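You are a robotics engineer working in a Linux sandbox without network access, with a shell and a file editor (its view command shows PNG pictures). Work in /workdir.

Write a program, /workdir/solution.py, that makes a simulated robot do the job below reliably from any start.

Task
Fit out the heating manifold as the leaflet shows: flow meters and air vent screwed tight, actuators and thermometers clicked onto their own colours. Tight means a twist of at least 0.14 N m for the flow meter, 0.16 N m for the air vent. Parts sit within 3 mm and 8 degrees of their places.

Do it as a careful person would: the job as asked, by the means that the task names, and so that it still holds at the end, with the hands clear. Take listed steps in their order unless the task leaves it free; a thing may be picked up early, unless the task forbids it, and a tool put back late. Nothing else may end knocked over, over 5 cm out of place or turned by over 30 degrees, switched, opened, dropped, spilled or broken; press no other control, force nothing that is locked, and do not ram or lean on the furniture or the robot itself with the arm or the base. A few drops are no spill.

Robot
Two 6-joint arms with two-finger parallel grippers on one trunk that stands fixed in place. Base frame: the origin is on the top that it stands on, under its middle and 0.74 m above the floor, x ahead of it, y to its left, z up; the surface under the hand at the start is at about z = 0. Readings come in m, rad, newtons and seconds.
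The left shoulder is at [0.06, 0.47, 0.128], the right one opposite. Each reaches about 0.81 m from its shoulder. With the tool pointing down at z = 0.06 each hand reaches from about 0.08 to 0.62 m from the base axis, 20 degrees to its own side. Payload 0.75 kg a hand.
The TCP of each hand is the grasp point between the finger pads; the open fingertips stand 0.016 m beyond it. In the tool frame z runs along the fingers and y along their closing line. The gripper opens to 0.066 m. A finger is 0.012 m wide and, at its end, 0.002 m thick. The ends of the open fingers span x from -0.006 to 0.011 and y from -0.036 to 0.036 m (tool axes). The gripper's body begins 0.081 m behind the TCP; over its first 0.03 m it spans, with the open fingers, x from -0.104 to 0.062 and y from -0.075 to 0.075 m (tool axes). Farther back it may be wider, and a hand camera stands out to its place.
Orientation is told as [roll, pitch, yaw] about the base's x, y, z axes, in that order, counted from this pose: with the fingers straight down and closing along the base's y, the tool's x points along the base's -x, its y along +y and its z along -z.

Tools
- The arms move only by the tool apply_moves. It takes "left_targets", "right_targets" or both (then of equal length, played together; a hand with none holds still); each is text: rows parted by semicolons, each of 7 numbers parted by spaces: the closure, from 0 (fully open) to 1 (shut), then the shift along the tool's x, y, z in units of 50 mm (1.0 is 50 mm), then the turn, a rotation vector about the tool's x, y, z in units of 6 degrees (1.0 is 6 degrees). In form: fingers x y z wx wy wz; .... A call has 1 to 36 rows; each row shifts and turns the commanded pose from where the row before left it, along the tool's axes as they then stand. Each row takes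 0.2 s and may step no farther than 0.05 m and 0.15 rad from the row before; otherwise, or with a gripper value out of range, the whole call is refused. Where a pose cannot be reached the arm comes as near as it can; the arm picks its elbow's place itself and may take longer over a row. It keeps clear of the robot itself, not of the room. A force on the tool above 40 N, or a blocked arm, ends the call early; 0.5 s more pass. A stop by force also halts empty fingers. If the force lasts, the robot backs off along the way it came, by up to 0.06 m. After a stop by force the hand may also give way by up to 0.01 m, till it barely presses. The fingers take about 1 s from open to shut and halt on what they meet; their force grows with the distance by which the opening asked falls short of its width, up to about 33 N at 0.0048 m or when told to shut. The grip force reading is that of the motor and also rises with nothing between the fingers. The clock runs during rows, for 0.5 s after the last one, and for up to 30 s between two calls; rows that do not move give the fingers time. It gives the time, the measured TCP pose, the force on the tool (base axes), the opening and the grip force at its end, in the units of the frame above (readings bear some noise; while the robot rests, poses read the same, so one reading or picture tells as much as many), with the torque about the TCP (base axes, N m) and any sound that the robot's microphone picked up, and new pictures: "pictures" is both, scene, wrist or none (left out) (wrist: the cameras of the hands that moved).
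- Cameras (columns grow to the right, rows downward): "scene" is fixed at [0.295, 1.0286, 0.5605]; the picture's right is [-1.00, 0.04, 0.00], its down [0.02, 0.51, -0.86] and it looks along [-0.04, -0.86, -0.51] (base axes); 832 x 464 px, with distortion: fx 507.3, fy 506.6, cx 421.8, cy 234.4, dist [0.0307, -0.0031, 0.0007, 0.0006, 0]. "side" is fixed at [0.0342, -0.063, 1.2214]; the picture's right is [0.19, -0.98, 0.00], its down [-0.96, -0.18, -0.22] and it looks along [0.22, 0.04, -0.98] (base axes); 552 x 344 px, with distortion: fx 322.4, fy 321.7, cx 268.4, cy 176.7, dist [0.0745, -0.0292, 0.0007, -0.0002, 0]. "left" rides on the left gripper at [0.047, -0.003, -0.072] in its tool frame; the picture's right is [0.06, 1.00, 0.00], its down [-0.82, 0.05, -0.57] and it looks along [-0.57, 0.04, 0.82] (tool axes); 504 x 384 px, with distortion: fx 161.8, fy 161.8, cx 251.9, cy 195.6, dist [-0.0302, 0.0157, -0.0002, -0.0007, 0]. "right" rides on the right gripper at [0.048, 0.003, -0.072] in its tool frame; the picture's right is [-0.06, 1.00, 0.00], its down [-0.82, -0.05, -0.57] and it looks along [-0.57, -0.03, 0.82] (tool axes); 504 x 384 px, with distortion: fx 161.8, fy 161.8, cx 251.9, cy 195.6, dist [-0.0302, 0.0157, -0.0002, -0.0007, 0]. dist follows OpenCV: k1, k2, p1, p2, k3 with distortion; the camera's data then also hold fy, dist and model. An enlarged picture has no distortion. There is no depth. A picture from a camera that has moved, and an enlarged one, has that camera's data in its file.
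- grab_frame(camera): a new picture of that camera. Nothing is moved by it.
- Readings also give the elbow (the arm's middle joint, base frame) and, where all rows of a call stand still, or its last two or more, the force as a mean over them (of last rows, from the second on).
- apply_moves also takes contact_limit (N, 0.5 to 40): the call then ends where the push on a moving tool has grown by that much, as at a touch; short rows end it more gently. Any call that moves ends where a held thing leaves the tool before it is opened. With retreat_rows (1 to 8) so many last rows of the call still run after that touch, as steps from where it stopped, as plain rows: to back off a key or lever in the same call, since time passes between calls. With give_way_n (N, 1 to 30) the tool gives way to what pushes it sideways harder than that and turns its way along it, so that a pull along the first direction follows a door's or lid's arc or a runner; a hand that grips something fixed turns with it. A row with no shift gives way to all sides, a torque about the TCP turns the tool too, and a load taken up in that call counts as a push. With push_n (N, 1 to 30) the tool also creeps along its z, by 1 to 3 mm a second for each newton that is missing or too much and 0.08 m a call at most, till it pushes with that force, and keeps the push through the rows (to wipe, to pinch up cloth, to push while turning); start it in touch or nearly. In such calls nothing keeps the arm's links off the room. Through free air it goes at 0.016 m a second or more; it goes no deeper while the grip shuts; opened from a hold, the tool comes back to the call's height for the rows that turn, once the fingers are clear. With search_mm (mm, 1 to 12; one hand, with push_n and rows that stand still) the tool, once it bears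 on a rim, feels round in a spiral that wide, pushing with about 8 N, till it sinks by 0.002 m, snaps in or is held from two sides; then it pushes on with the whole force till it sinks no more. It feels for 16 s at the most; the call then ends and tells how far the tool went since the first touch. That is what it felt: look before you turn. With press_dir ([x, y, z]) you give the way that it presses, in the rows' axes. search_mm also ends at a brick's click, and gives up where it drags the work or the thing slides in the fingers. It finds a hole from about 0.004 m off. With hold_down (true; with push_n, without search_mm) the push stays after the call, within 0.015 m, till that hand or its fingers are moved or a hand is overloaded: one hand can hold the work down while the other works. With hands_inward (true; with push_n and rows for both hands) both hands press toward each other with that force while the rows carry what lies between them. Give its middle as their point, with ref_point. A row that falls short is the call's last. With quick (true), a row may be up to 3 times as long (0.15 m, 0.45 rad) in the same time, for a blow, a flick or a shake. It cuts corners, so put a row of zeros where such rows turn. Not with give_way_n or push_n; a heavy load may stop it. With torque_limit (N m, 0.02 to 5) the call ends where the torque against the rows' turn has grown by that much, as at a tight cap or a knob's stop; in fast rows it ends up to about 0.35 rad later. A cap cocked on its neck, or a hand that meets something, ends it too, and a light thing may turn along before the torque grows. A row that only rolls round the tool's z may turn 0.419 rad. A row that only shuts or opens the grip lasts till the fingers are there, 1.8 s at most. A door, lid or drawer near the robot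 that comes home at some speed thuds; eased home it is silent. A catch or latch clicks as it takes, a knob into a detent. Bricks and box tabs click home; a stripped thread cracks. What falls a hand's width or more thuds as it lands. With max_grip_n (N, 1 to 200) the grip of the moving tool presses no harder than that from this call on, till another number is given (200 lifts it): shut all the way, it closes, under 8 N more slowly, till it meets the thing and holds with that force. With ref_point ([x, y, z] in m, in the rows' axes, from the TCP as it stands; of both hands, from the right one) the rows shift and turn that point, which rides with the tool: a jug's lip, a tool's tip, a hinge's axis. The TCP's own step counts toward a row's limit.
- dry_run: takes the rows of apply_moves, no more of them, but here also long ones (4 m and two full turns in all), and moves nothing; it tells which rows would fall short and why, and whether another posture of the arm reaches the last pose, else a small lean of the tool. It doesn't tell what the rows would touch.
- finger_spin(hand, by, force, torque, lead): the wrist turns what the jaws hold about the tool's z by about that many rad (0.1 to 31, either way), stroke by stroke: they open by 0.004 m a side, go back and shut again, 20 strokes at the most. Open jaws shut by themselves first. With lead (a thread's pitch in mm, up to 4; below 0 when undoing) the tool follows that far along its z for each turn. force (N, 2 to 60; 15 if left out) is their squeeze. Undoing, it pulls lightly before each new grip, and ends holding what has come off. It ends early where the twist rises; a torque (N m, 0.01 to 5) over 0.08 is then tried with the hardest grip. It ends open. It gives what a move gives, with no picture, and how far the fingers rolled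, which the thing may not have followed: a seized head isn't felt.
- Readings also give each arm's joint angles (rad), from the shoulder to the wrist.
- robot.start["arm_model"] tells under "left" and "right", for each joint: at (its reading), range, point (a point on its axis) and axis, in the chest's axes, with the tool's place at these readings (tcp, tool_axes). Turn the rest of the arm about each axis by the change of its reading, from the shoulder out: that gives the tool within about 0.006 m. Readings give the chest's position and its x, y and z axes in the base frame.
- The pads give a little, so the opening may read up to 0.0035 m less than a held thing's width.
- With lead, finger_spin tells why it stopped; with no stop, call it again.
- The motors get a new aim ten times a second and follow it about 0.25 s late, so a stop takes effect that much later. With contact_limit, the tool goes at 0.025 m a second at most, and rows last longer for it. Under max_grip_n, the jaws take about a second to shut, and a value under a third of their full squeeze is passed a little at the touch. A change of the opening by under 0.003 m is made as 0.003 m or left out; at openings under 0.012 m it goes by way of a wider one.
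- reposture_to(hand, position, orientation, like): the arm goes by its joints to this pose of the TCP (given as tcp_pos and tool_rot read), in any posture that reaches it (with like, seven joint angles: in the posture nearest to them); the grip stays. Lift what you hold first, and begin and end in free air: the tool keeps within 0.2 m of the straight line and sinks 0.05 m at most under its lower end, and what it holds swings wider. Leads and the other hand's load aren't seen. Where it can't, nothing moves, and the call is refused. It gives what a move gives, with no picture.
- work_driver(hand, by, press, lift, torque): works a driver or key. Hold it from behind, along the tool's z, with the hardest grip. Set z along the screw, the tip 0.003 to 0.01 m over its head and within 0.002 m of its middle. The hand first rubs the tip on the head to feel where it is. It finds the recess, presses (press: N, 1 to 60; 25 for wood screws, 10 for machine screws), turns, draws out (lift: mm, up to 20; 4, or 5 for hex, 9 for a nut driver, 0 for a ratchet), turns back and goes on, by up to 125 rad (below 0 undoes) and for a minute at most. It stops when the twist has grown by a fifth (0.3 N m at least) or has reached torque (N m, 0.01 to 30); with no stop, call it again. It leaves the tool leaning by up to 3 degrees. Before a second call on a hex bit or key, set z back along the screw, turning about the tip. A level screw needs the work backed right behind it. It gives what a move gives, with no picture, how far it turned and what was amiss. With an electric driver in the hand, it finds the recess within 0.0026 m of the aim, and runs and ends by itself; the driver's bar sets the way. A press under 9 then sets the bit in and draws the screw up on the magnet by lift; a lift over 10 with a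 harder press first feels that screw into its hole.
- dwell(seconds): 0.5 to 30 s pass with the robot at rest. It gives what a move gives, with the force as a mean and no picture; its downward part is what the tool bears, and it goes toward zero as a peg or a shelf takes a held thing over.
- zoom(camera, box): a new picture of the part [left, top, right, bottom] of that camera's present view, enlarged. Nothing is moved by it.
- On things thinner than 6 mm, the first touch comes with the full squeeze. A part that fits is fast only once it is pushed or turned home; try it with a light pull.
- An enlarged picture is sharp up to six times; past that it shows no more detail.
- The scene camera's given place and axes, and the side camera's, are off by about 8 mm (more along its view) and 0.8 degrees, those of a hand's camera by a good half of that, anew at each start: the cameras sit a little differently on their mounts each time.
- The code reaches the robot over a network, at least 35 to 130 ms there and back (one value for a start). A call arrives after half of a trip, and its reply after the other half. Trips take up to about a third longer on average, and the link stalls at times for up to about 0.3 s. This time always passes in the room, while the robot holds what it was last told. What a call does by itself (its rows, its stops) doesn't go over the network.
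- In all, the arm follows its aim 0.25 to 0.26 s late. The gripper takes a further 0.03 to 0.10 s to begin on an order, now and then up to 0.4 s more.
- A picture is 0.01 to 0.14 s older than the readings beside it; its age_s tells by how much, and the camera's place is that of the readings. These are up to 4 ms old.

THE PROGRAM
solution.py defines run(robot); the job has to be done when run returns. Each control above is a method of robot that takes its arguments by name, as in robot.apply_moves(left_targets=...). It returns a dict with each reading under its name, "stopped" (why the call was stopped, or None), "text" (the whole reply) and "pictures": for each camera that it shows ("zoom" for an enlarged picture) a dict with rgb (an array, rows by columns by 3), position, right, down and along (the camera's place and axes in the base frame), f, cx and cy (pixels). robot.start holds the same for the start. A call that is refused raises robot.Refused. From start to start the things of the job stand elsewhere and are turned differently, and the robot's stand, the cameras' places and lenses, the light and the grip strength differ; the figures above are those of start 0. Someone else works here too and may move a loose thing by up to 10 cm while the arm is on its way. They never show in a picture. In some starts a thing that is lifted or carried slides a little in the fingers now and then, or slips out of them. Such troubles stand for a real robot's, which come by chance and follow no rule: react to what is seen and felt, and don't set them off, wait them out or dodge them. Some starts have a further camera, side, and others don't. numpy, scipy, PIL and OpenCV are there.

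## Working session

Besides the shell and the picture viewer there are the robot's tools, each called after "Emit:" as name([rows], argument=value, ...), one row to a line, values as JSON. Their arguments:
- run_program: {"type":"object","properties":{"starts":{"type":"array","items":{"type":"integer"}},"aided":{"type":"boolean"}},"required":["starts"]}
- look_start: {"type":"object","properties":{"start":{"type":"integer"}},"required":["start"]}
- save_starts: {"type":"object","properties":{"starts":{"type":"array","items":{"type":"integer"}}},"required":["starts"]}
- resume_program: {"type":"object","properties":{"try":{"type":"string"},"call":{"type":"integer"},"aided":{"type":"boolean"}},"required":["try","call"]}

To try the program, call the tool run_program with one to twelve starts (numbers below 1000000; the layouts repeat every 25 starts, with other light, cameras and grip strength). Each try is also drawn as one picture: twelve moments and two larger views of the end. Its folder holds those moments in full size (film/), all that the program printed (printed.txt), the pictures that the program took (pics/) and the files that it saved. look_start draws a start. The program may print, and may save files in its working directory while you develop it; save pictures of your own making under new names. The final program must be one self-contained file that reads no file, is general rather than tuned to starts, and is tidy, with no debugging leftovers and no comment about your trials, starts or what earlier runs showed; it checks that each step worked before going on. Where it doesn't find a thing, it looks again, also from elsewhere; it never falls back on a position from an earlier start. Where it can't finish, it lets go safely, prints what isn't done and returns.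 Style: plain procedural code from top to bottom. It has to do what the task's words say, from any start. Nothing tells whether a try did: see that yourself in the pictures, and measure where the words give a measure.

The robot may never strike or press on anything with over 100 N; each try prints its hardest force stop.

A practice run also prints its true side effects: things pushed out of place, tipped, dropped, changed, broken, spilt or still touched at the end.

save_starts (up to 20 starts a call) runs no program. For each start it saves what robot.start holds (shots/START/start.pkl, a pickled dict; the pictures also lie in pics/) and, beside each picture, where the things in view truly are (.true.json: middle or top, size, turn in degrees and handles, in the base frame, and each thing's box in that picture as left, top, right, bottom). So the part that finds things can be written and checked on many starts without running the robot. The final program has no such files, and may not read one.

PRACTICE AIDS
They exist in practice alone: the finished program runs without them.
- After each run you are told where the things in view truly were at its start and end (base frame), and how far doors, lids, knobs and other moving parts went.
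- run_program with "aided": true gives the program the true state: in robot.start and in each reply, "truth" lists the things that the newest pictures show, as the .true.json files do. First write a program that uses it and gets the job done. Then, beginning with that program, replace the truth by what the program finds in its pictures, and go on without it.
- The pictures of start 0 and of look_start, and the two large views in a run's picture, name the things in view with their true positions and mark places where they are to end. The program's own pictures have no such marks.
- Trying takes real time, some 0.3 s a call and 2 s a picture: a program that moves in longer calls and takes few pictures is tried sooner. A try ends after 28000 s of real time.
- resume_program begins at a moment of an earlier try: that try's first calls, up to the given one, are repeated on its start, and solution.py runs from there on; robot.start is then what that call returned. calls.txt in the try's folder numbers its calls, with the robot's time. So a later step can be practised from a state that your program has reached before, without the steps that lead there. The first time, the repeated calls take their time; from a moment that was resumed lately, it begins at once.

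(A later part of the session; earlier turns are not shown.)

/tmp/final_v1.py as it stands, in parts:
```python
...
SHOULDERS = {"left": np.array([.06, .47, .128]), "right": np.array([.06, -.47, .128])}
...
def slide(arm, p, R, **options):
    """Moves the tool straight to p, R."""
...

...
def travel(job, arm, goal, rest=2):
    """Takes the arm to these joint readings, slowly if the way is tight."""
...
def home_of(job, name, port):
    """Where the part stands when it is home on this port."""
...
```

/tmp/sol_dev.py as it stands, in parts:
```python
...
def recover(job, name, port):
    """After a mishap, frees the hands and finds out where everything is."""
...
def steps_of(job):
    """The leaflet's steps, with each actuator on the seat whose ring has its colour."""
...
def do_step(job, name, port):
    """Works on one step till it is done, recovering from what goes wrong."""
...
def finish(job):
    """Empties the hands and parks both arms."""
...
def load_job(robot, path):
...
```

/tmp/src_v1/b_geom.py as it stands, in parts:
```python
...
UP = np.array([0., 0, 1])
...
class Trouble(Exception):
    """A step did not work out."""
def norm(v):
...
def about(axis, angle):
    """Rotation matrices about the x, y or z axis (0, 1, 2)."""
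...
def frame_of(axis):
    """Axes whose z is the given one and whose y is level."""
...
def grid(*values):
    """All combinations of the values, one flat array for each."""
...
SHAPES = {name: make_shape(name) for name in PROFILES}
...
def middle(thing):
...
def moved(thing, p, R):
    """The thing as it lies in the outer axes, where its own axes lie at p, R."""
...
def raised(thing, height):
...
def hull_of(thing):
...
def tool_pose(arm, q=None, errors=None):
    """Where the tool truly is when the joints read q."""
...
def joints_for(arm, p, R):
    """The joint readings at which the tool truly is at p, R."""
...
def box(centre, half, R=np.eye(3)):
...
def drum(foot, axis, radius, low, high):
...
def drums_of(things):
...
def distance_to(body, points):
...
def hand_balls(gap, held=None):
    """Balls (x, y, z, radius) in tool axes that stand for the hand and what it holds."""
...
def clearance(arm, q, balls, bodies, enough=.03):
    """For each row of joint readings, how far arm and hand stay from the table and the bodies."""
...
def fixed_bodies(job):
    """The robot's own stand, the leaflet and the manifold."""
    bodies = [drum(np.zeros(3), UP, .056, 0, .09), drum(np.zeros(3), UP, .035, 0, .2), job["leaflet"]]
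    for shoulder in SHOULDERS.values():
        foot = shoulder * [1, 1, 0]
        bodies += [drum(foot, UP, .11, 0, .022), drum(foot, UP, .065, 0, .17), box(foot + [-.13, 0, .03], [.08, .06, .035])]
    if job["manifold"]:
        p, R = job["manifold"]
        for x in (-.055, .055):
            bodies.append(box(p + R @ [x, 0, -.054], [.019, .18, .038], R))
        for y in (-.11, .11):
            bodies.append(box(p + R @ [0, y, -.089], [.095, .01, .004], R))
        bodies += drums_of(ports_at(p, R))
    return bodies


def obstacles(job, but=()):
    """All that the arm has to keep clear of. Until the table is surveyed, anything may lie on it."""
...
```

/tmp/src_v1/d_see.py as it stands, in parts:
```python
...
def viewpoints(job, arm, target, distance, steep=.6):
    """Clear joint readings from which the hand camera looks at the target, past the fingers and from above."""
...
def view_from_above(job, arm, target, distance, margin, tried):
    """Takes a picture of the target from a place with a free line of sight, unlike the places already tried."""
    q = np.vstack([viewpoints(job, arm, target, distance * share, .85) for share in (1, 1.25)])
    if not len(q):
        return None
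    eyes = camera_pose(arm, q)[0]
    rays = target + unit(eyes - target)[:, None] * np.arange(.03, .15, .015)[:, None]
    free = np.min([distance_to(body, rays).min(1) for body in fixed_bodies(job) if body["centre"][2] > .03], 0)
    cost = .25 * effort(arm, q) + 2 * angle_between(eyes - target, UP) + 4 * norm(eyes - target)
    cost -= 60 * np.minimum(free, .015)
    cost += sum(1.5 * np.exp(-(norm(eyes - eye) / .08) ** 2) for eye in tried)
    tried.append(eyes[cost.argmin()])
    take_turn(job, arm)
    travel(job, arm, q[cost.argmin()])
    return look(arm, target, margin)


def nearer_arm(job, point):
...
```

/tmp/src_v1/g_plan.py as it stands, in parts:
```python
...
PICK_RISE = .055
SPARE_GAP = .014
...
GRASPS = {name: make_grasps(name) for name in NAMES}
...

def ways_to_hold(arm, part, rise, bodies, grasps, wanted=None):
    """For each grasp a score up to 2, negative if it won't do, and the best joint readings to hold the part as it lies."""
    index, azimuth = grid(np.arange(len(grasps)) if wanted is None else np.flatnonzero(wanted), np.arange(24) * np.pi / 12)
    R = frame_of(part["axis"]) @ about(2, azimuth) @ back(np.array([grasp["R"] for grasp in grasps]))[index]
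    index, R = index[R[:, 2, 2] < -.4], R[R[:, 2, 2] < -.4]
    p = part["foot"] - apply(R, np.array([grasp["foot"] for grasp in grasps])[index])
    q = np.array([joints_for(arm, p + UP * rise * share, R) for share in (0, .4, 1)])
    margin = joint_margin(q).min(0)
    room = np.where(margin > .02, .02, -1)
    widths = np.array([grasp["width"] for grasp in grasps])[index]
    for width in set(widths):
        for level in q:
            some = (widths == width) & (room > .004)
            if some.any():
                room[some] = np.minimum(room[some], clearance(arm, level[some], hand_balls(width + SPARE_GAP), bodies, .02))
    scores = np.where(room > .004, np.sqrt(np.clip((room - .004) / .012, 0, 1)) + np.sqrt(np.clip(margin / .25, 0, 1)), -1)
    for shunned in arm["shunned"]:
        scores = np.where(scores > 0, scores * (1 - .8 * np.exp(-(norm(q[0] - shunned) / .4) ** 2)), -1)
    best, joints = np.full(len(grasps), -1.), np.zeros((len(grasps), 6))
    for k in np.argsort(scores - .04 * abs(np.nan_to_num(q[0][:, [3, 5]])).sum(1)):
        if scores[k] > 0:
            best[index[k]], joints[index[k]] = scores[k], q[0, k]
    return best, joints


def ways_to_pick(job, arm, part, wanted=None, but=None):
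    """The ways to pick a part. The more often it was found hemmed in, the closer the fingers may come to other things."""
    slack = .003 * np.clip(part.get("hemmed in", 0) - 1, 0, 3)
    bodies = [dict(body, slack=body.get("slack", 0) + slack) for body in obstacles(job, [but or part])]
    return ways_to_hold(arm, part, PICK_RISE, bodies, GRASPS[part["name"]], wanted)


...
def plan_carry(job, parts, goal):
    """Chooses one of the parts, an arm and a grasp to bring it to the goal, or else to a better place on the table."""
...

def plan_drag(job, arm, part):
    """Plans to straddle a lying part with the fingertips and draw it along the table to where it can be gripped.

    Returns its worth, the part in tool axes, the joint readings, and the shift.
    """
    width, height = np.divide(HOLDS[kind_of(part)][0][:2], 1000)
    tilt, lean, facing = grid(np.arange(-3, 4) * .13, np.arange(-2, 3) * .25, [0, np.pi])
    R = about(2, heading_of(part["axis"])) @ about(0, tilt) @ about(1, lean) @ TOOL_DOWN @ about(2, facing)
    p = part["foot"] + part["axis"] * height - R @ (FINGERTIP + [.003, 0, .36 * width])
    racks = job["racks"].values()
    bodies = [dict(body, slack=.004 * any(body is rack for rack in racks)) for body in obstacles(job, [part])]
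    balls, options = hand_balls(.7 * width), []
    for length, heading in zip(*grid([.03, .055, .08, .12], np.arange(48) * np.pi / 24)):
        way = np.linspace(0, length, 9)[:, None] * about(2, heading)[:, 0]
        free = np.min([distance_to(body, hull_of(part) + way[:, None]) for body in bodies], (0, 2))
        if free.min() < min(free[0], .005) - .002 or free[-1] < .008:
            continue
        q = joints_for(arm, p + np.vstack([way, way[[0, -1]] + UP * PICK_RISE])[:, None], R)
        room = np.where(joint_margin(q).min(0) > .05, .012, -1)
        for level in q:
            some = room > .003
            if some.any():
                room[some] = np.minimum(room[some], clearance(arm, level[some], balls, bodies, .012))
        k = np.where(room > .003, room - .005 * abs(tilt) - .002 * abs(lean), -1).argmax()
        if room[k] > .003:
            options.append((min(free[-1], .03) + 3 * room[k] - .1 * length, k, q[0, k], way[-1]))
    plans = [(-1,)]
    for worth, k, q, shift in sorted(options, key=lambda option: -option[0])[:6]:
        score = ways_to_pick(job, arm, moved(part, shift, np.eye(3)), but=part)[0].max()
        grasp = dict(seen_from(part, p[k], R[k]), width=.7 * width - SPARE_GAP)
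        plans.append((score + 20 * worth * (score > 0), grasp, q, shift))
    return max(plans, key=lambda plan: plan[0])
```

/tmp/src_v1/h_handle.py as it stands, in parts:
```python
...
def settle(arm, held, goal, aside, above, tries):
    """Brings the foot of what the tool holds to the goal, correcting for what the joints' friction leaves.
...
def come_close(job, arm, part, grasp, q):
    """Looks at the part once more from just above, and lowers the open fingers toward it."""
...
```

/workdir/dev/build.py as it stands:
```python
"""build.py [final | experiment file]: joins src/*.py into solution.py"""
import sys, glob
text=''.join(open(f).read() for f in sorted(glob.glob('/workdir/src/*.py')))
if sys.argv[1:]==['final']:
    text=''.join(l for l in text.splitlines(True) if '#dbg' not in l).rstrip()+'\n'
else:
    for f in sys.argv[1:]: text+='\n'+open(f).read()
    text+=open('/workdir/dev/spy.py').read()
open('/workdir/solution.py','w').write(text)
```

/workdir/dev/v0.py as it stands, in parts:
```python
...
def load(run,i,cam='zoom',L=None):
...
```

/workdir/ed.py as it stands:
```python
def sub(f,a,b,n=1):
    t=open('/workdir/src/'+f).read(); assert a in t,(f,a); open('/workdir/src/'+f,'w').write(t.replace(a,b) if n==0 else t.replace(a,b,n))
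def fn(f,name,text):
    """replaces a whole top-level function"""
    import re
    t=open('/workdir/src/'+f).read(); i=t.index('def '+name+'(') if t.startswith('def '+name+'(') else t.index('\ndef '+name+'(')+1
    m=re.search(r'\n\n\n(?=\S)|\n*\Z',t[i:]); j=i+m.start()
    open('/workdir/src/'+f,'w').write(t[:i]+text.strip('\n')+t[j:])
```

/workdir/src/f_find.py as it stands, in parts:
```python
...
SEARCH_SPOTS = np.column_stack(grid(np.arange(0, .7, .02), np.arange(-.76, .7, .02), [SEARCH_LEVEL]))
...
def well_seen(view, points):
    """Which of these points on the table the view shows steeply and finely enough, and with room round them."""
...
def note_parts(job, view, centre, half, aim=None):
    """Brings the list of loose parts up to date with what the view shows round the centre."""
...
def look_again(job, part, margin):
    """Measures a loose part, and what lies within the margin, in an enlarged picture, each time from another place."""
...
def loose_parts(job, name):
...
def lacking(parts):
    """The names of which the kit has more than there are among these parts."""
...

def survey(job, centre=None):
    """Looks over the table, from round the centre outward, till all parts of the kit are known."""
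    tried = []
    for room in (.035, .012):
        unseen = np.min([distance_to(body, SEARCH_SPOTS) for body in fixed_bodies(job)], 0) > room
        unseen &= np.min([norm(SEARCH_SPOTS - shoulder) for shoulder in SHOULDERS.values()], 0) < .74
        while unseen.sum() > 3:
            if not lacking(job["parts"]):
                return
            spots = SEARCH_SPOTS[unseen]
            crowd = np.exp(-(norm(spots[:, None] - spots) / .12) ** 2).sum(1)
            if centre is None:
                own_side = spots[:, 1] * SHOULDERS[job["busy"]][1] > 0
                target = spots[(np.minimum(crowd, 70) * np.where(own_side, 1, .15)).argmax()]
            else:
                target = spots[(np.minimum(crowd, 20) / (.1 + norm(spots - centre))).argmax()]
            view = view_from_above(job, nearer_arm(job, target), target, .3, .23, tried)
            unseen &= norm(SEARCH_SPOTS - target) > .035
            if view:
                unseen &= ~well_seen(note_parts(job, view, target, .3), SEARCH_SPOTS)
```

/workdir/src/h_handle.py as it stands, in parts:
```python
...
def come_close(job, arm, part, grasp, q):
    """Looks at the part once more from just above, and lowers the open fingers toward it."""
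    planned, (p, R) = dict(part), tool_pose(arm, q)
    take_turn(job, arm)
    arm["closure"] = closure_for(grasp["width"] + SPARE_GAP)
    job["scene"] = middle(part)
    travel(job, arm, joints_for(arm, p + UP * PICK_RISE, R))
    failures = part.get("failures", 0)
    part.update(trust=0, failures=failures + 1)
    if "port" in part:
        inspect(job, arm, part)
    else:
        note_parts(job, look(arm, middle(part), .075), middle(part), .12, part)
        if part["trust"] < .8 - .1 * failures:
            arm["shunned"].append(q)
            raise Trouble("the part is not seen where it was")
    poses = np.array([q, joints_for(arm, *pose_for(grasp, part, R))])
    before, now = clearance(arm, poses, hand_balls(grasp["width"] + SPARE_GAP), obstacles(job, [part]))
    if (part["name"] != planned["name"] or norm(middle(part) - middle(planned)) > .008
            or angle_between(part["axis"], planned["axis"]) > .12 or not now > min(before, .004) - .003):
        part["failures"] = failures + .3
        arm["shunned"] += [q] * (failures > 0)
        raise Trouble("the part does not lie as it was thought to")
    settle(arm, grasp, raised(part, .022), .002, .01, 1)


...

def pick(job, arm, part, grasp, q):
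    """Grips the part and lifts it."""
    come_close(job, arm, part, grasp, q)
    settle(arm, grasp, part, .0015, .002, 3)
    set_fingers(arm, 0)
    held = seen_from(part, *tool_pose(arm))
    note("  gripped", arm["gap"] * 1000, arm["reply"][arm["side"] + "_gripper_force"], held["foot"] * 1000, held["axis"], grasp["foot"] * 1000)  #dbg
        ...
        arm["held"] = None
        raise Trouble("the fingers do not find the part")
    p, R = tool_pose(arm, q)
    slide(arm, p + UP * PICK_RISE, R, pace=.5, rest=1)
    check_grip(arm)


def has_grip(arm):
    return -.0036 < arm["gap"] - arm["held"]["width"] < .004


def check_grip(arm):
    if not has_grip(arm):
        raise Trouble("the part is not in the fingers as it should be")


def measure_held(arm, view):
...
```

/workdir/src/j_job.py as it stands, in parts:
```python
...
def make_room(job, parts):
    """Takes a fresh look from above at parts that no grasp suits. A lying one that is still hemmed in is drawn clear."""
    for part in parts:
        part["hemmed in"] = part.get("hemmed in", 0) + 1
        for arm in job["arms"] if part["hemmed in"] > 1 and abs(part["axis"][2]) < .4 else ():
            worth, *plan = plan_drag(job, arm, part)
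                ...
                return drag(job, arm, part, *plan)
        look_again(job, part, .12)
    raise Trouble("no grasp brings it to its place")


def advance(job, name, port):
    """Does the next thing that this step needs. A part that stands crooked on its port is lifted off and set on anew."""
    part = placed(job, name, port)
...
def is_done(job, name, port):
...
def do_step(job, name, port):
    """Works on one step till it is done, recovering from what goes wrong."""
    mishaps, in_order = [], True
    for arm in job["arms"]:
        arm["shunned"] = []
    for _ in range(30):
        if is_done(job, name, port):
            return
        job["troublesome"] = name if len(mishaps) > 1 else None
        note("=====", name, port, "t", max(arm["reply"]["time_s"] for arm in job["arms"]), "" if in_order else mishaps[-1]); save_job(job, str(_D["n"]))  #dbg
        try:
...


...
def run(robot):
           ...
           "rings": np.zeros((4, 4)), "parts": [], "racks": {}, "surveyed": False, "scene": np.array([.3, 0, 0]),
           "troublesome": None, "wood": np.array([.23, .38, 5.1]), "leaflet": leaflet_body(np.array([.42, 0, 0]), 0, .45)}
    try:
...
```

View /tmp/a.png

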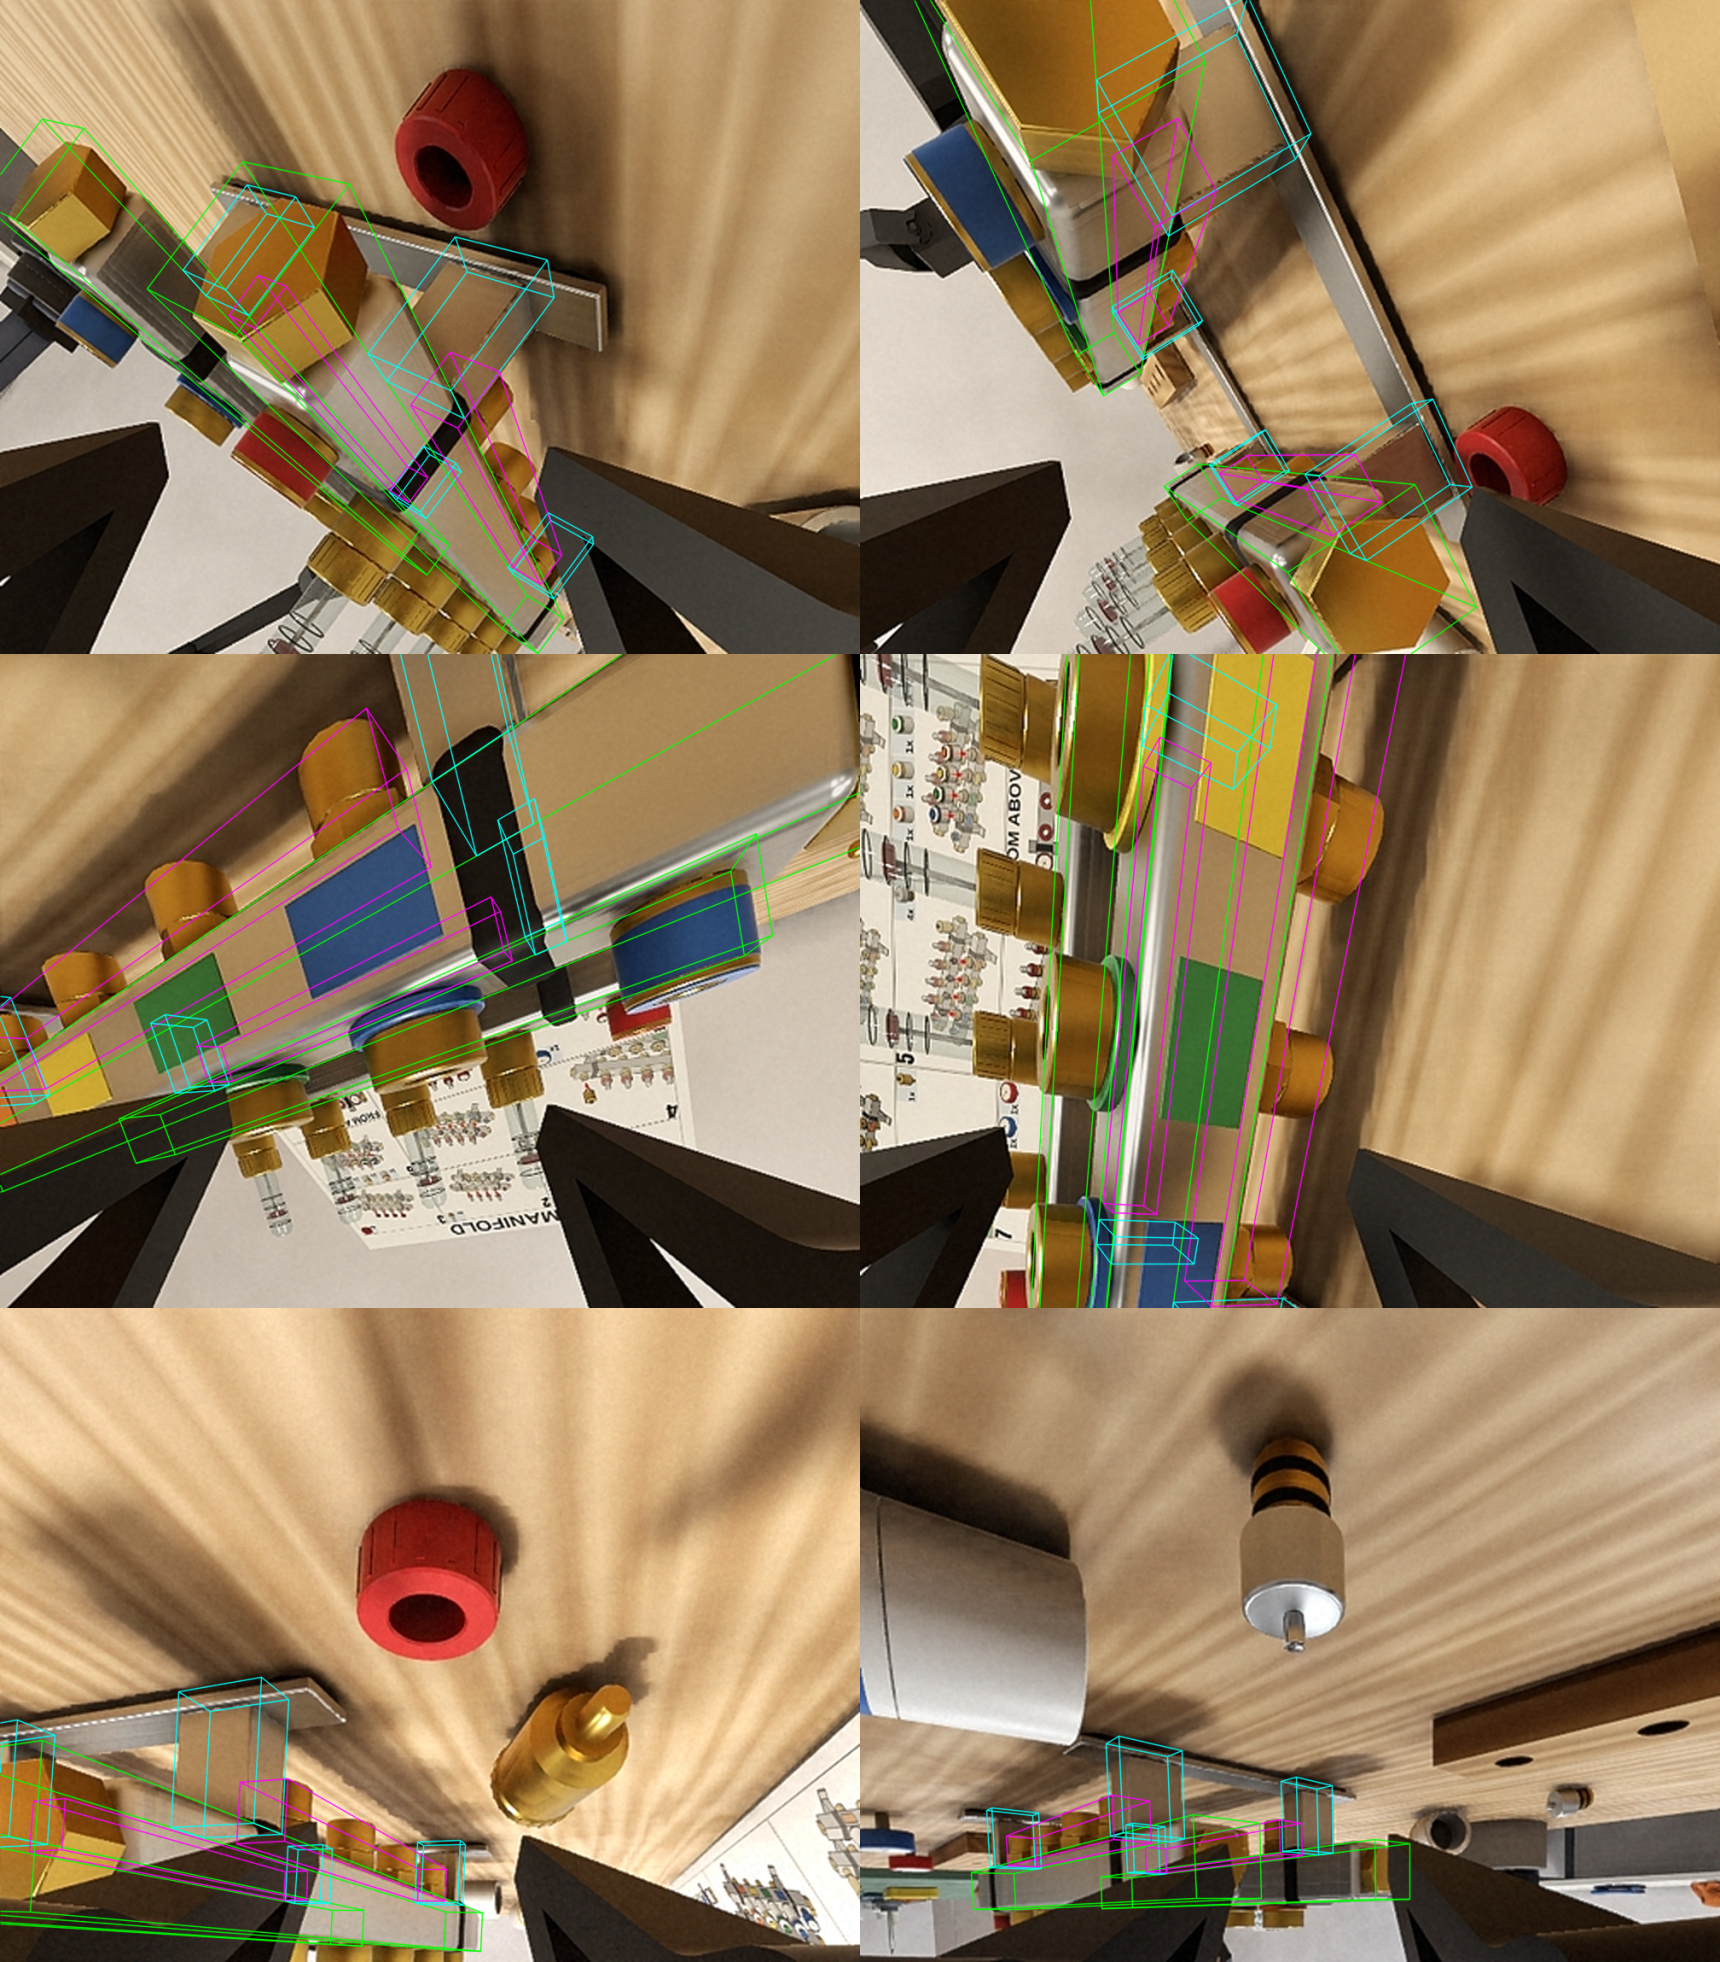

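```bash
cd /workdir && rm -rf /tmp/src_v2 && cp -r src /tmp/src_v2 && cp -r src keep/src_v2 && cp /tmp/final_v1.py keep/ && python3 - <<'E'
from ed import *
sub('b_geom.py','''    """The robot's own stand, the leaflet and the manifold."""''','''    """The robot's own stand, the leaflet, and the manifold's rails, outlets, feet, posts and ports."""''')
sub('b_geom.py','''            bodies.append(box(p + R @ [x, 0, -.054], [.019, .18, .038], R))
        for y in (-.11, .11):
            bodies.append(box(p + R @ [0, y, -.089], [.095, .01, .004], R))
''','''            bodies.append(box(p + R @ [x, 0, -.0325], [.019, .18, .0165], R))
            bodies += [drum(p + R @ [x, y, 0], UP, .012, -.071, -.049) for y in (-.0825, -.0275, .0275, .0825)]
        for y in (-.11, .11):
            bodies.append(box(p + R @ [0, y, -.089], [.095, .01, .004], R))
            bodies += [box(p + R @ [x, y, -.07], [.016, .008, .022], R) for x in (-.055, .055)]
''')
sub('d_see.py','''    q = np.vstack([viewpoints(job, arm, target, distance * share, .85) for share in (1, 1.25)])''','''    q = np.vstack([viewpoints(job, arm, target, distance * share, 1.02) for share in (1, 1.25)])''')
sub('d_see.py','''np.arange(.03, .15, .015)[:, None]''','''np.arange(.03, .15, .008)[:, None]''')
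sub('d_see.py','''if body["centre"][2] > .03], 0)''','''if body["centre"][2] > .02], 0)''')
sub('d_see.py','''    cost -= 60 * np.minimum(free, .015)
''','''    cost += 2 * (free < .003) - 60 * np.minimum(free, .015)
''')
fn('f_find.py','survey','''
def survey(job, centre=None):
    """Looks for the parts of the kit till all are known: on the open table, in its nooks, and everywhere once more.

    It works outward from the centre, if one is given.
    """
    tried, room = [], np.min([distance_to(body, SEARCH_SPOTS) for body in fixed_bodies(job)], 0)
    for unseen, distance, margin in ((room > .04, .3, .23), ((room > .005) & (room <= .04), .17, .12), (room > .012, .3, .23)):
        unseen &= np.min([norm(SEARCH_SPOTS - shoulder) for shoulder in SHOULDERS.values()], 0) < .74
        while unseen.sum() > 3:
            if not lacking(job["parts"]):
                return
            spots = SEARCH_SPOTS[unseen]
            crowd = np.exp(-(norm(spots[:, None] - spots) / .12) ** 2).sum(1)
            if centre is None:
                own_side = spots[:, 1] * SHOULDERS[job["busy"]][1] > 0
                target = spots[(np.minimum(crowd, 70) * np.where(own_side, 1, .15)).argmax()]
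            else:
                target = spots[(np.minimum(crowd, 20) / (.1 + norm(spots - centre))).argmax()]
            view = view_from_above(job, nearer_arm(job, target), target, distance, margin, tried)
            unseen &= norm(SEARCH_SPOTS - target) > .035
            note("search", distance, target * 1000, unseen.sum(), view and (view["p"] - target) * 1000)  #dbg
            if view:
                unseen &= ~well_seen(note_parts(job, view, target, distance), SEARCH_SPOTS)
    job["vain searches"] += bool(lacking(job["parts"]))
''')
# planning
sub('g_plan.py','''def ways_to_hold(arm, part, rise, bodies, grasps, wanted=None):''','''def way_out(part):
    """The shift along the table that has to come before the part can be lifted."""
    return part.get("way out", np.zeros(3))


def ways_to_hold(arm, part, rise, bodies, grasps, wanted=None):''')
sub('g_plan.py','''    q = np.array([joints_for(arm, p + UP * rise * share, R) for share in (0, .4, 1)])
''','''    out = way_out(part)
    stops = [*np.linspace(0, out, 1 + round(norm(out) / .01)), out + UP * rise * .4, out + UP * rise]
    q = np.array([joints_for(arm, p + stop, R) for stop in stops])
''')
sub('g_plan.py','''        for level in q:
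            some = (widths == width) & (room > .004)
            if some.any():
                room[some] = np.minimum(room[some], clearance(arm, level[some], hand_balls(width + SPARE_GAP), bodies, .02))
''','''        balls = np.vstack([hand_balls(width + SPARE_GAP)] + [hand_balls(width)] * bool(out.any()))
        for level in q:
            some = (widths == width) & (room > .004)
            if some.any():
                room[some] = np.minimum(room[some], clearance(arm, level[some], balls, bodies, .02))
''')
sub('g_plan.py','''def plan_drag(job, arm, part):''','''def free_ways(part, bodies, headings):
    """Straight ways along the table, in so many directions, by which the part gets clear of the bodies."""
    for length, heading in zip(*grid([.03, .055, .08, .12], np.arange(headings) * 2 * np.pi / headings)):
        way = np.linspace(0, length, 9)[:, None] * about(2, heading)[:, 0]
        free = np.min([distance_to(body, hull_of(part) + way[:, None]) for body in bodies], (0, 2))
        if free.min() >= min(free[0], .005) - .002 and free[-1] >= .008:
            yield way, free[-1]


def plan_way_out(job, part):
    """Plans to reach a part from the side and draw it out from under the manifold. Returns the worth and the shift."""
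    bodies, plans = obstacles(job, [part]), [(-1, None)]
    for way, _ in free_ways(part, bodies, 16):
        lifted = hull_of(part) + way[-1] + np.linspace(0, UP * PICK_RISE, 4)[:, None]
        if min(distance_to(body, lifted).min() for body in bodies) > .008:
            score = max(ways_to_pick(job, arm, {**part, "way out": way[-1]}, but=part)[0].max() for arm in job["arms"])
            plans.append((score * (1 - 2 * norm(way[-1])), way[-1]))
    return max(plans, key=lambda plan: plan[0])


def plan_drag(job, arm, part):''')
sub('g_plan.py','''    for length, heading in zip(*grid([.03, .055, .08, .12], np.arange(48) * np.pi / 24)):
        way = np.linspace(0, length, 9)[:, None] * about(2, heading)[:, 0]
        free = np.min([distance_to(body, hull_of(part) + way[:, None]) for body in bodies], (0, 2))
        if free.min() < min(free[0], .005) - .002 or free[-1] < .008:
            continue
''','''    for way, free in free_ways(part, bodies, 48):
''')
sub('g_plan.py','''(min(free[-1], .03) + 3 * room[k] - .1 * length, k''','''(min(free, .03) + 3 * room[k] - .1 * norm(way[-1]), k''')
# handling
sub('h_handle.py','''    travel(job, arm, joints_for(arm, p + UP * PICK_RISE, R))
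    failures''','''    travel(job, arm, joints_for(arm, p + way_out(part) + UP * PICK_RISE, R))
    failures''')
sub('h_handle.py','''    settle(arm, grasp, raised(part, .022), .002, .01, 1)
''','''    settle(arm, grasp, moved(part, way_out(part) + UP * (.004 if way_out(part).any() else .022), np.eye(3)), .002, .01, 1)
''')
sub('h_handle.py','''def pick(job, arm, part, grasp, q):
    """Grips the part and lifts it."""
    come_close(job, arm, part, grasp, q)
    settle''','''def grip(job, arm, part, grasp, q):
    """Brings the open fingers round the part and shuts them."""
    settle''')
sub('h_handle.py','''        raise Trouble("the fingers do not find the part")
    p, R = tool_pose(arm, q)
    slide(arm, p + UP * PICK_RISE, R, pace=.5, rest=1)
''','''        raise Trouble("the fingers do not find the part")


def pick(job, arm, part, grasp, q):
    """Grips the part and lifts it. Fingers that went in from the side come out that way, whatever happens."""
    come_close(job, arm, part, grasp, q)
    outside = tool_pose(arm)
    try:
        grip(job, arm, part, grasp, q)
    finally:
        if way_out(part).any():
            slide(arm, *outside, pace=.25)
    p, R = tool_pose(arm, q)
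    slide(arm, p + way_out(part) + UP * PICK_RISE, R, pace=.5, rest=1)
''')
sub('j_job.py','''    """Takes a fresh look from above at parts that no grasp suits. A lying one that is still hemmed in is drawn clear."""
    for part in parts:
        part["hemmed in"] = part.get("hemmed in", 0) + 1
''','''    """Takes a fresh look at parts that no grasp suits.

    One that is still hemmed in is to be reached from the side or, if it lies, is dragged clear.
    """
    for part in parts:
        part.update({"hemmed in": part.get("hemmed in", 0) + 1, "way out": np.zeros(3)})
''')
sub('j_job.py','''        look_again(job, part, .12)
''','''        look_again(job, part, .12)
        worth, shift = plan_way_out(job, part) if part["hemmed in"] > 1 else (-1, None)
        note("way out", worth, shift)  #dbg
        if worth > 0:
            part["way out"] = shift
''')
sub('j_job.py','''    mishaps, in_order = [], True
''','''    mishaps, in_order, job["vain searches"] = [], True, 0
''')
sub('j_job.py','''    for _ in range(30):
        if is_done(job, name, port):
            return
''','''    for _ in range(40):
        if is_done(job, name, port) or job["vain searches"] > 2:
            break
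''')
sub('j_job.py','''"troublesome": None, "wood"''','''"troublesome": None, "vain searches": 0,
           "wood"''')
E
cat > /tmp/mc.py <<'E'
from multiprocessing import Pool
jobs=[]
for d in sorted(glob.glob('/workdir/runs/043_start*')):
    L=[l for l in open(d+'/out.txt') if '=====' in l]
    for name in ("flow meter","collar","air vent","valve insert","green actuator","red thermometer"):
        l=[l for l in L if f'===== {name} ' in l]
        if l: jobs.append((d,name,int(l[0].split(name)[1].split()[0]),int(l[0][1:].split(']')[0])))
def note(*a): pass
def one(seed):
    rng=np.random.default_rng(seed); tries=0
    while True:
        d,name,port,n=jobs[rng.integers(len(jobs))]; job=pickle.load(open(f'{d}/job_{n}.pkl','rb')); L=loose_parts(job,name)
        if not L: continue
        part=L[rng.integers(len(L))]; part['foot']=part['foot']+about(2,rng.random()*6.28)[:,0]*rng.uniform(.04,.1)
        if part['foot'][2]>.03 : continue
        B=fixed_bodies(job); pts=part['foot']+SHAPES[name]['skin'][0]@frame_of(part['axis']).T
        if min(distance_to(b,pts).min() for b in B+list(job['racks'].values())+drums_of([o for o in job['parts'] if o is not part]))<.003: continue
        tries+=1
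        p,R=job['manifold']; loc=(middle(part)-p)@R
        if abs(loc[0])<.095 and abs(loc[1])<.2: break
    home=home_of(job,name,port); t=time.time(); how='none'
    for h in (0,2,3,4):
        part['hemmed in']=h; part['way out']=np.zeros(3)
        if plan_carry(job,[part],home): how=f'plain{h}'; break
        if h==0: continue
        if abs(part['axis'][2])<.4 and any(plan_drag(job,a,part)[0]>0 for a in job['arms']): how=f'drag{h}'; break
        w,s=plan_way_out(job,part)
        if w>0:
            part['way out']=s
            if plan_carry(job,[part],home): how=f'side{h}'; break
    return name,np.round(loc[:2]*1000),how,tries,round(time.time()-t)
with Pool(os.cpu_count()) as P: res=P.map(one,range(48),1)
for r in sorted(res,key=lambda r:(r[0],abs(r[1][0]))): print(r[0][:8],r[1],r[2],r[4],end=' | ')
print('\nshare near the manifold',len(res)/sum(r[3] for r in res))
E
nproc; time OMP_NUM_THREADS=1 OPENBLAS_NUM_THREADS=1 ./rx /tmp/mc.py
```

```text
2
air vent [ 72. 171.] drag2 7 | collar [ 47. 163.] side3 32 | collar [ 51. 149.] side3 34 | collar [-60. 192.] plain0 2 | collar [ 66. -23.] side3 66 | collar [-75. 150.] side2 29 | collar [76. 17.] side2 53 | collar [ 86. -64.] plain3 20 | collar [87. 16.] side3 84 | collar [89. -2.] plain0 2 | collar [89. 26.] side2 43 | collar [ 90. -11.] side2 41 | collar [ 91. 175.] plain0 1 | collar [ 92. 173.] plain0 2 | flow met [ -8. 168.] plain0 2 | flow met [-35. 185.] plain0 4 | flow met [ 61. 175.] plain2 6 | flow met [ 69. 185.] plain2 5 | flow met [ 83. 170.] drag2 9 | flow met [-89. 182.] plain0 3 | flow met [ 94. -13.] plain0 5 | green ac [   8. -184.] plain2 5 | green ac [  11. -192.] plain2 5 | green ac [ -15. -159.] side3 34 | green ac [ -25. -192.] plain0 2 | green ac [  44. -172.] side2 20 | green ac [  85. -183.]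 plain0 3 | red ther [-54. 147.] plain0 2 | red ther [ 59. 196.] plain0 2 | red ther [ 76. 185.] plain0 2 | red ther [ 77. 171.] plain0 2 | red ther [ 88. 173.] plain0 2 | red ther [ 92. 182.] plain0 2 | valve in [  18. -178.] plain0 1 | valve in [  19. -187.] plain0 1 | valve in [ -21. -144.] none 43 | valve in [ -22. -148.] side4 41 | valve in [  42. -179.] plain2 4 | valve in [  47. -175.] side2 21 | valve in [ -56. -188.] side2 17 | valve in [  62. -150.] side3 36 | valve in [ -62. -190.] plain2 2 | valve in [ 65. -56.] none 27 | valve in [  76. -144.] side3 27 | valve in [  76. -132.] side2 17 | valve in [ -80. -157.] side2 22 | valve in [ -82. -154.] side2 24 | valve in [  94. -161.] plain0 1 | 
share near the manifold 0.037944664031620556
real	7m21.424s
user	13m24.552s
sys	0m14.586s
```

```bash
cd /workdir && python3 - <<'E'
from ed import *
sub('g_plan.py','''    slack = .003 * np.clip(part.get("hemmed in", 0) - 1, 0, 3)
''','''    grasps, lifted = GRASPS[part["name"]], hull_of(part) + way_out(part) + np.outer([.025, .045, .065], UP)[:, None]
    if "port" not in part and min(distance_to(body, lifted).min() for body in fixed_bodies(job)) < 0:
        return np.full(len(grasps), -1.), np.zeros((len(grasps), 6))
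    slack = .003 * np.clip(part.get("hemmed in", 0) - 1, 0, 3)
''')
sub('g_plan.py','''    return ways_to_hold(arm, part, PICK_RISE, bodies, GRASPS[part["name"]], wanted)''','''    return ways_to_hold(arm, part, PICK_RISE, bodies, grasps, wanted)''')
fn('g_plan.py','plan_way_out','''
def plan_way_out(job, part):
    """Plans to reach a part from the side and draw it out from under the manifold. Returns the worth and the shift."""
    plans = [(-1, None)]
    for way, _ in free_ways(part, obstacles(job, [part]), 16):
        score = max(ways_to_pick(job, arm, {**part, "way out": way[-1]}, but=part)[0].max() for arm in job["arms"])
        plans.append((score * (1 - 2 * abs(norm(way[-1]) - .055)), way[-1]))
    return max(plans, key=lambda plan: plan[0])
''')
E
cat > dev/x9.py <<'E'
def run(robot):
    job = load_job(robot, JOB); job.setdefault('vain searches', 0); job.setdefault('troublesome', None)
    todo = [s for s in steps_of(job) if not is_done(job, *s)][:COUNT]
    try:
        recover(job, *todo[0])
        for name, port in todo: do_step(job, name, port)
    except Trouble as t: print(t)
    finish(job)
E
printf 'JOB, COUNT = "/workdir/keep/j77.pkl", 4\n' > /tmp/p.py; python3 dev/build.py /tmp/p.py dev/x9.py; awk '{ if (length($0)>124 && $0 !~ /#dbg/) print FILENAME": "FNR }' src/*.py
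```

```text
src/f_find.py: 277
```

Emit:
resume_program(try="043_start77", call=327)

```text
start 77: the program ran to its end; ended at 880 s after 128 calls; force stops 0; side effects: none; picture: runs/045_start77/film.png
truly, at the start (base frame, m): locking collar middle [0.468, 0.12, 0.007], turned 55.0 degrees; locking collar middle [0.479, 0.218, 0.007], turned -104.0 degrees; locking collar middle [0.603, 0.359, 0.007], turned 32.0 degrees; locking collar middle [0.5, 0.327, 0.007], turned 23.0 degrees; valve insert middle [0.225, -0.276, 0.016], turned 170.0 degrees; valve insert middle [0.37, -0.424, 0.016], turned 83.0 degrees; valve insert middle [0.202, -0.113, 0.016], turned -29.0 degrees; valve insert middle [0.376, -0.249, 0.016], turned -144.0 degrees; yellow actuator middle [0.415, -0.331, 0.02], turned 61.0 degrees; blue actuator middle [0.397, -0.578, 0.02], turned -17.0 degrees; green actuator middle [0.233, -0.549, 0.02], turned 142.0 degrees; orange actuator middle [0.481, -0.013, 0.02], turned -119.0 degrees; flow meter middle [0.19, 0.035, 0.011], turned -11.0 degrees; flow meter middle [0.383, 0.162, 0.011], turned 50.0 degrees; flow meter middle [0.098, 0.185, 0.011], turned 158.0 degrees; flow meter middle [0.336, 0.457, 0.011], turned -10.0 degrees
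truly, at the end (base frame, m): locking collar middle [0.379, -0.131, 0.113], turned 83.0 degrees; locking collar middle [0.38, 0.034, 0.113], turned -130.0 degrees; locking collar middle [0.379, -0.075, 0.113], turned -23.0 degrees; locking collar middle [0.38, -0.022, 0.113], turned -21.0 degrees; valve insert middle [0.225, -0.276, 0.016], turned 170.0 degrees; valve insert middle [0.37, -0.424, 0.016], turned 83.0 degrees; valve insert middle [0.202, -0.113, 0.016], turned -29.0 degrees; valve insert middle [0.376, -0.249, 0.016], turned -144.0 degrees; yellow actuator middle [0.415, -0.331, 0.02], turned 61.0 degrees; blue actuator middle [0.397, -0.578, 0.02], turned -17.0 degrees; green actuator middle [0.233, -0.549, 0.02], turned 142.0 degrees; orange actuator middle [0.481, -0.013, 0.02], turned -119.0 degrees; flow meter middle [0.379, -0.076, 0.114], turned 172.0 degrees; flow meter middle [0.379, -0.131, 0.114], turned -171.0 degrees; flow meter middle [0.38, 0.034, 0.114], turned 50.0 degrees; flow meter middle [0.38, -0.021, 0.114], turned -166.0 degrees
```

```bash
cd /workdir && X='saved|again .* -1.000|again [^c]|  push|  held|inspect|aim|above' ./lg 045 0 20 150 | grep -E "=====|search|found" | head -20;  X='saved|again .* -1.000|again [^c]' ./lg 045 60 128 150 | sed -n '/===== collar 3/,$p' | head -48; ls runs/045_start77/dbg | grep parts | tr '\n' ' '
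```

```text
[3] search 0.300 [480. 120. 15.] 1762 [-35.06 -3.68 292.99]
[5] search 0.300 [420. 160. 15.] 1622 [-42.62 -1.3 369.82]
[5] found valve insert 0.037 [0.09 35. 0.28 0. -0.11] [268.36 138.06 15.96] [0.02 -0.01 1. ]
[7] search 0.300 [360. 240. 15.] 1540 [29.73 45.89 291.13]
[9] search 0.300 [620. 200. 15.] 1452 [-31.36 -2.85 287.85]
[11] search 0.300 [280. 220. 15.] 1384 [1.1 -33.15 292.65]
[11] found valve insert 0.165 [0.12 39. 0.55 0. -0.39] [232.89 162.32 16. ] [0. 0. 1.]
[11] found yellow actuator 0.096 [0.09 70. 0.5 -0.38 0.36] [217.06 153.01 19.47] [-0.36 -0.93 -0. ]
[11] found valve insert 0.182 [0.07 40. 0.53 0. -0.12] [237.59 158.28 15.89] [0.01 0. 1. ]
[11] found blue actuator 0.230 [0.07 66. 0.57 -0.15 0.44] [216.33 153.01 19.52] [-0.59 -0.81 0.01]
[13] search 0.300 [220. 120. 15.] 1315 [-32.75 -18.01 290.13]
[13] found valve insert 0.323 [0.24 15. 0.83 0. -0.24] [-68.59 156.55 9.91] [0. 0.98 0.21]
[13] found valve insert 0.431 [0.18 29. 0.8 0. -0.03] [-67.29 180.43 10.08] [0.8 -0.56 0.21]
[13] found valve insert 0.263 [0.15 30. 0.77 0. -0.46] [-71.67 159.46 9.75] [0.1 0.98 0.2 ]
[13] found collar 1.092 [0.96 12. 0.89 0. 0.58] [386.59 103.77 6.6 ] [0. -0. 1.]
[13] found valve insert 0.575 [0.34 30. 0.83 0. -0.19] [-64.69 157.57 9.44] [0.35 0.94 -0.01]
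[13] ===== collar 0 t 636.500 
[73] ===== collar 3 t 734.100 
[73] plan collar [-9. -9.] mount [1.54 1.9 ] pick [-1. -1.]
[75] again collar 1.258 [0.93 30. 0.9 0. 0.17] [-2.64 -0.68 0.16]
[75] way out -1 None
[75] ===== collar 3 t 740.000 no grasp brings it to its place
[76] ===== collar 3 t 742.300 
[76] plan collar [-9. -9.] mount [1.54 1.9 ] pick [-1. -1.]
[78] again collar 1.202 [0.9 40. 0.79 0. 0.66] [0.62 -0.7 0.47]
[78] found air vent 0.271 [0.22 37. 0.39 0. 0.66] [384.38 212.96 15.46] [-0.34 0.94 0.05]
[78] way out -0.870 [0.12 0. 0. ]
[78] ===== collar 3 t 747.000 no grasp brings it to its place
[81] again collar 1.157 [0.79 58. 0.82 0. 0.4 ] [1.08 0.87 0.85]
[81] ===== collar 3 t 774.800 
[81] plan collar [-9. -9.] mount [1.54 1.9 ] pick [-1. -1.]
[83] again collar 1.190 [0.85 39. 0.85 0. 0.42] [-0.19 0.26 -0.1 ]
[83] way out 1.409 [0.04 0.04 0. ]
[83] ===== collar 3 t 778.200 no grasp brings it to its place
[86] again collar 1.306 [0.92 64. 0.83 0. 0.64] [-0.32 0.38 0.35]
[86] ===== collar 3 t 803.300 
[86] plan collar [-9. -9.] mount [1.54 1.9 ] pick [1.43 -1. ]
[86] -> 1.077 left [385.15 103.91 8.33] staging 0.028 [-2.95 0. 15.95] 45.000 [0. 0. 1.] [120. 0. 0.]
[88] again collar 1.223 [0.89 33. 0.88 0. 0.46] [0.02 -0.18 0.05]
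[89] settle [-0.12 -1.37 -0.76]
[90] settle [2.65 1.93 -0.12]
[91] settle [-2.59 -2.85 -0.01]
[92] settle [1.6 0.74 -0.01]
[93] gripped 26.700 33.200 [-1.85 0.84 17.04] [0.71 -0. -0.71] [-2.95 0. 15.95]
[98] held 0.899 0.949 174 [-0.12 0.36 0.15] [-0.5 0.88 -0.5 ]
[99] settle [-0.61 1.02 -0.3 ]
[100] push 2 0 0.0,1.0,4.4 t0.2 Fz4
[101] push 2 0 -0.1,0.0,4.5 t0.1 Fz7
[104] ===== collar 3 t 838.500 
[104] plan collar [1.7 2.23] mount [1.54 1.9 ] pick [1.65 1.65]
[104] -> 2.234 right [120. 0. 6.58] direct 0.028 [2. 0. 20.5] 0.000 [0. 0. 1.] [382.21 -129.95 107.7 ]
[108] again collar 1.275 [0.85 94. 0.84 0. 0.77] [0.01 0.41 -0.03]
[109] settle [0.46 -0.21 0.8 ]
[110] settle [0.26 0.63 -0.3 ]
[111] gripped 26.700 33.000 [2.78 -0.11 19.88] [-0.01 0. -1. ] [2. 0. 20.5]
[114] held 0.916 0.943 156 [0.1 0.15 -0.22] [-0.09 -0.92 0. ]
[114] home 0.750 339 0.800 [-0.66 -0.38 -0.03 -0.04 -1.28 -1.84]
[115] settle [0.25 -0.08 -0.52]
[116] settle [0.37 -0.3 1.55]
[116] above 0.4,-0.3,46.7 t0.1 Fz3
[117] push 2 0 -0.2,-0.3,42.6 t0.1 Fz4
[118] push 2 0 -0.2,0.3,37.8 t0.3 Fz4
[119] push 2 0 -0.4,-0.2,32.6 t0.3 Fz4
[120] push 4 0 -0.3,-0.2,17.6 t0.5 Fz4
[121] push 4 0 0.1,-0.2,4.1 t0.4 Fz4
0003_00parts.jpg 0005_01parts.jpg 0007_02parts.jpg 0009_03parts.jpg 0011_04parts.jpg 0013_05parts.jpg 0015_06parts.jpg 0032_10parts.jpg 0052_14parts.jpg 0075_18parts.jpg 0078_19parts.jpg 0081_20parts.jpg 0083_21parts.jpg 0086_22parts.jpg 0088_23parts.jpg 0108_24parts.jpg 
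```

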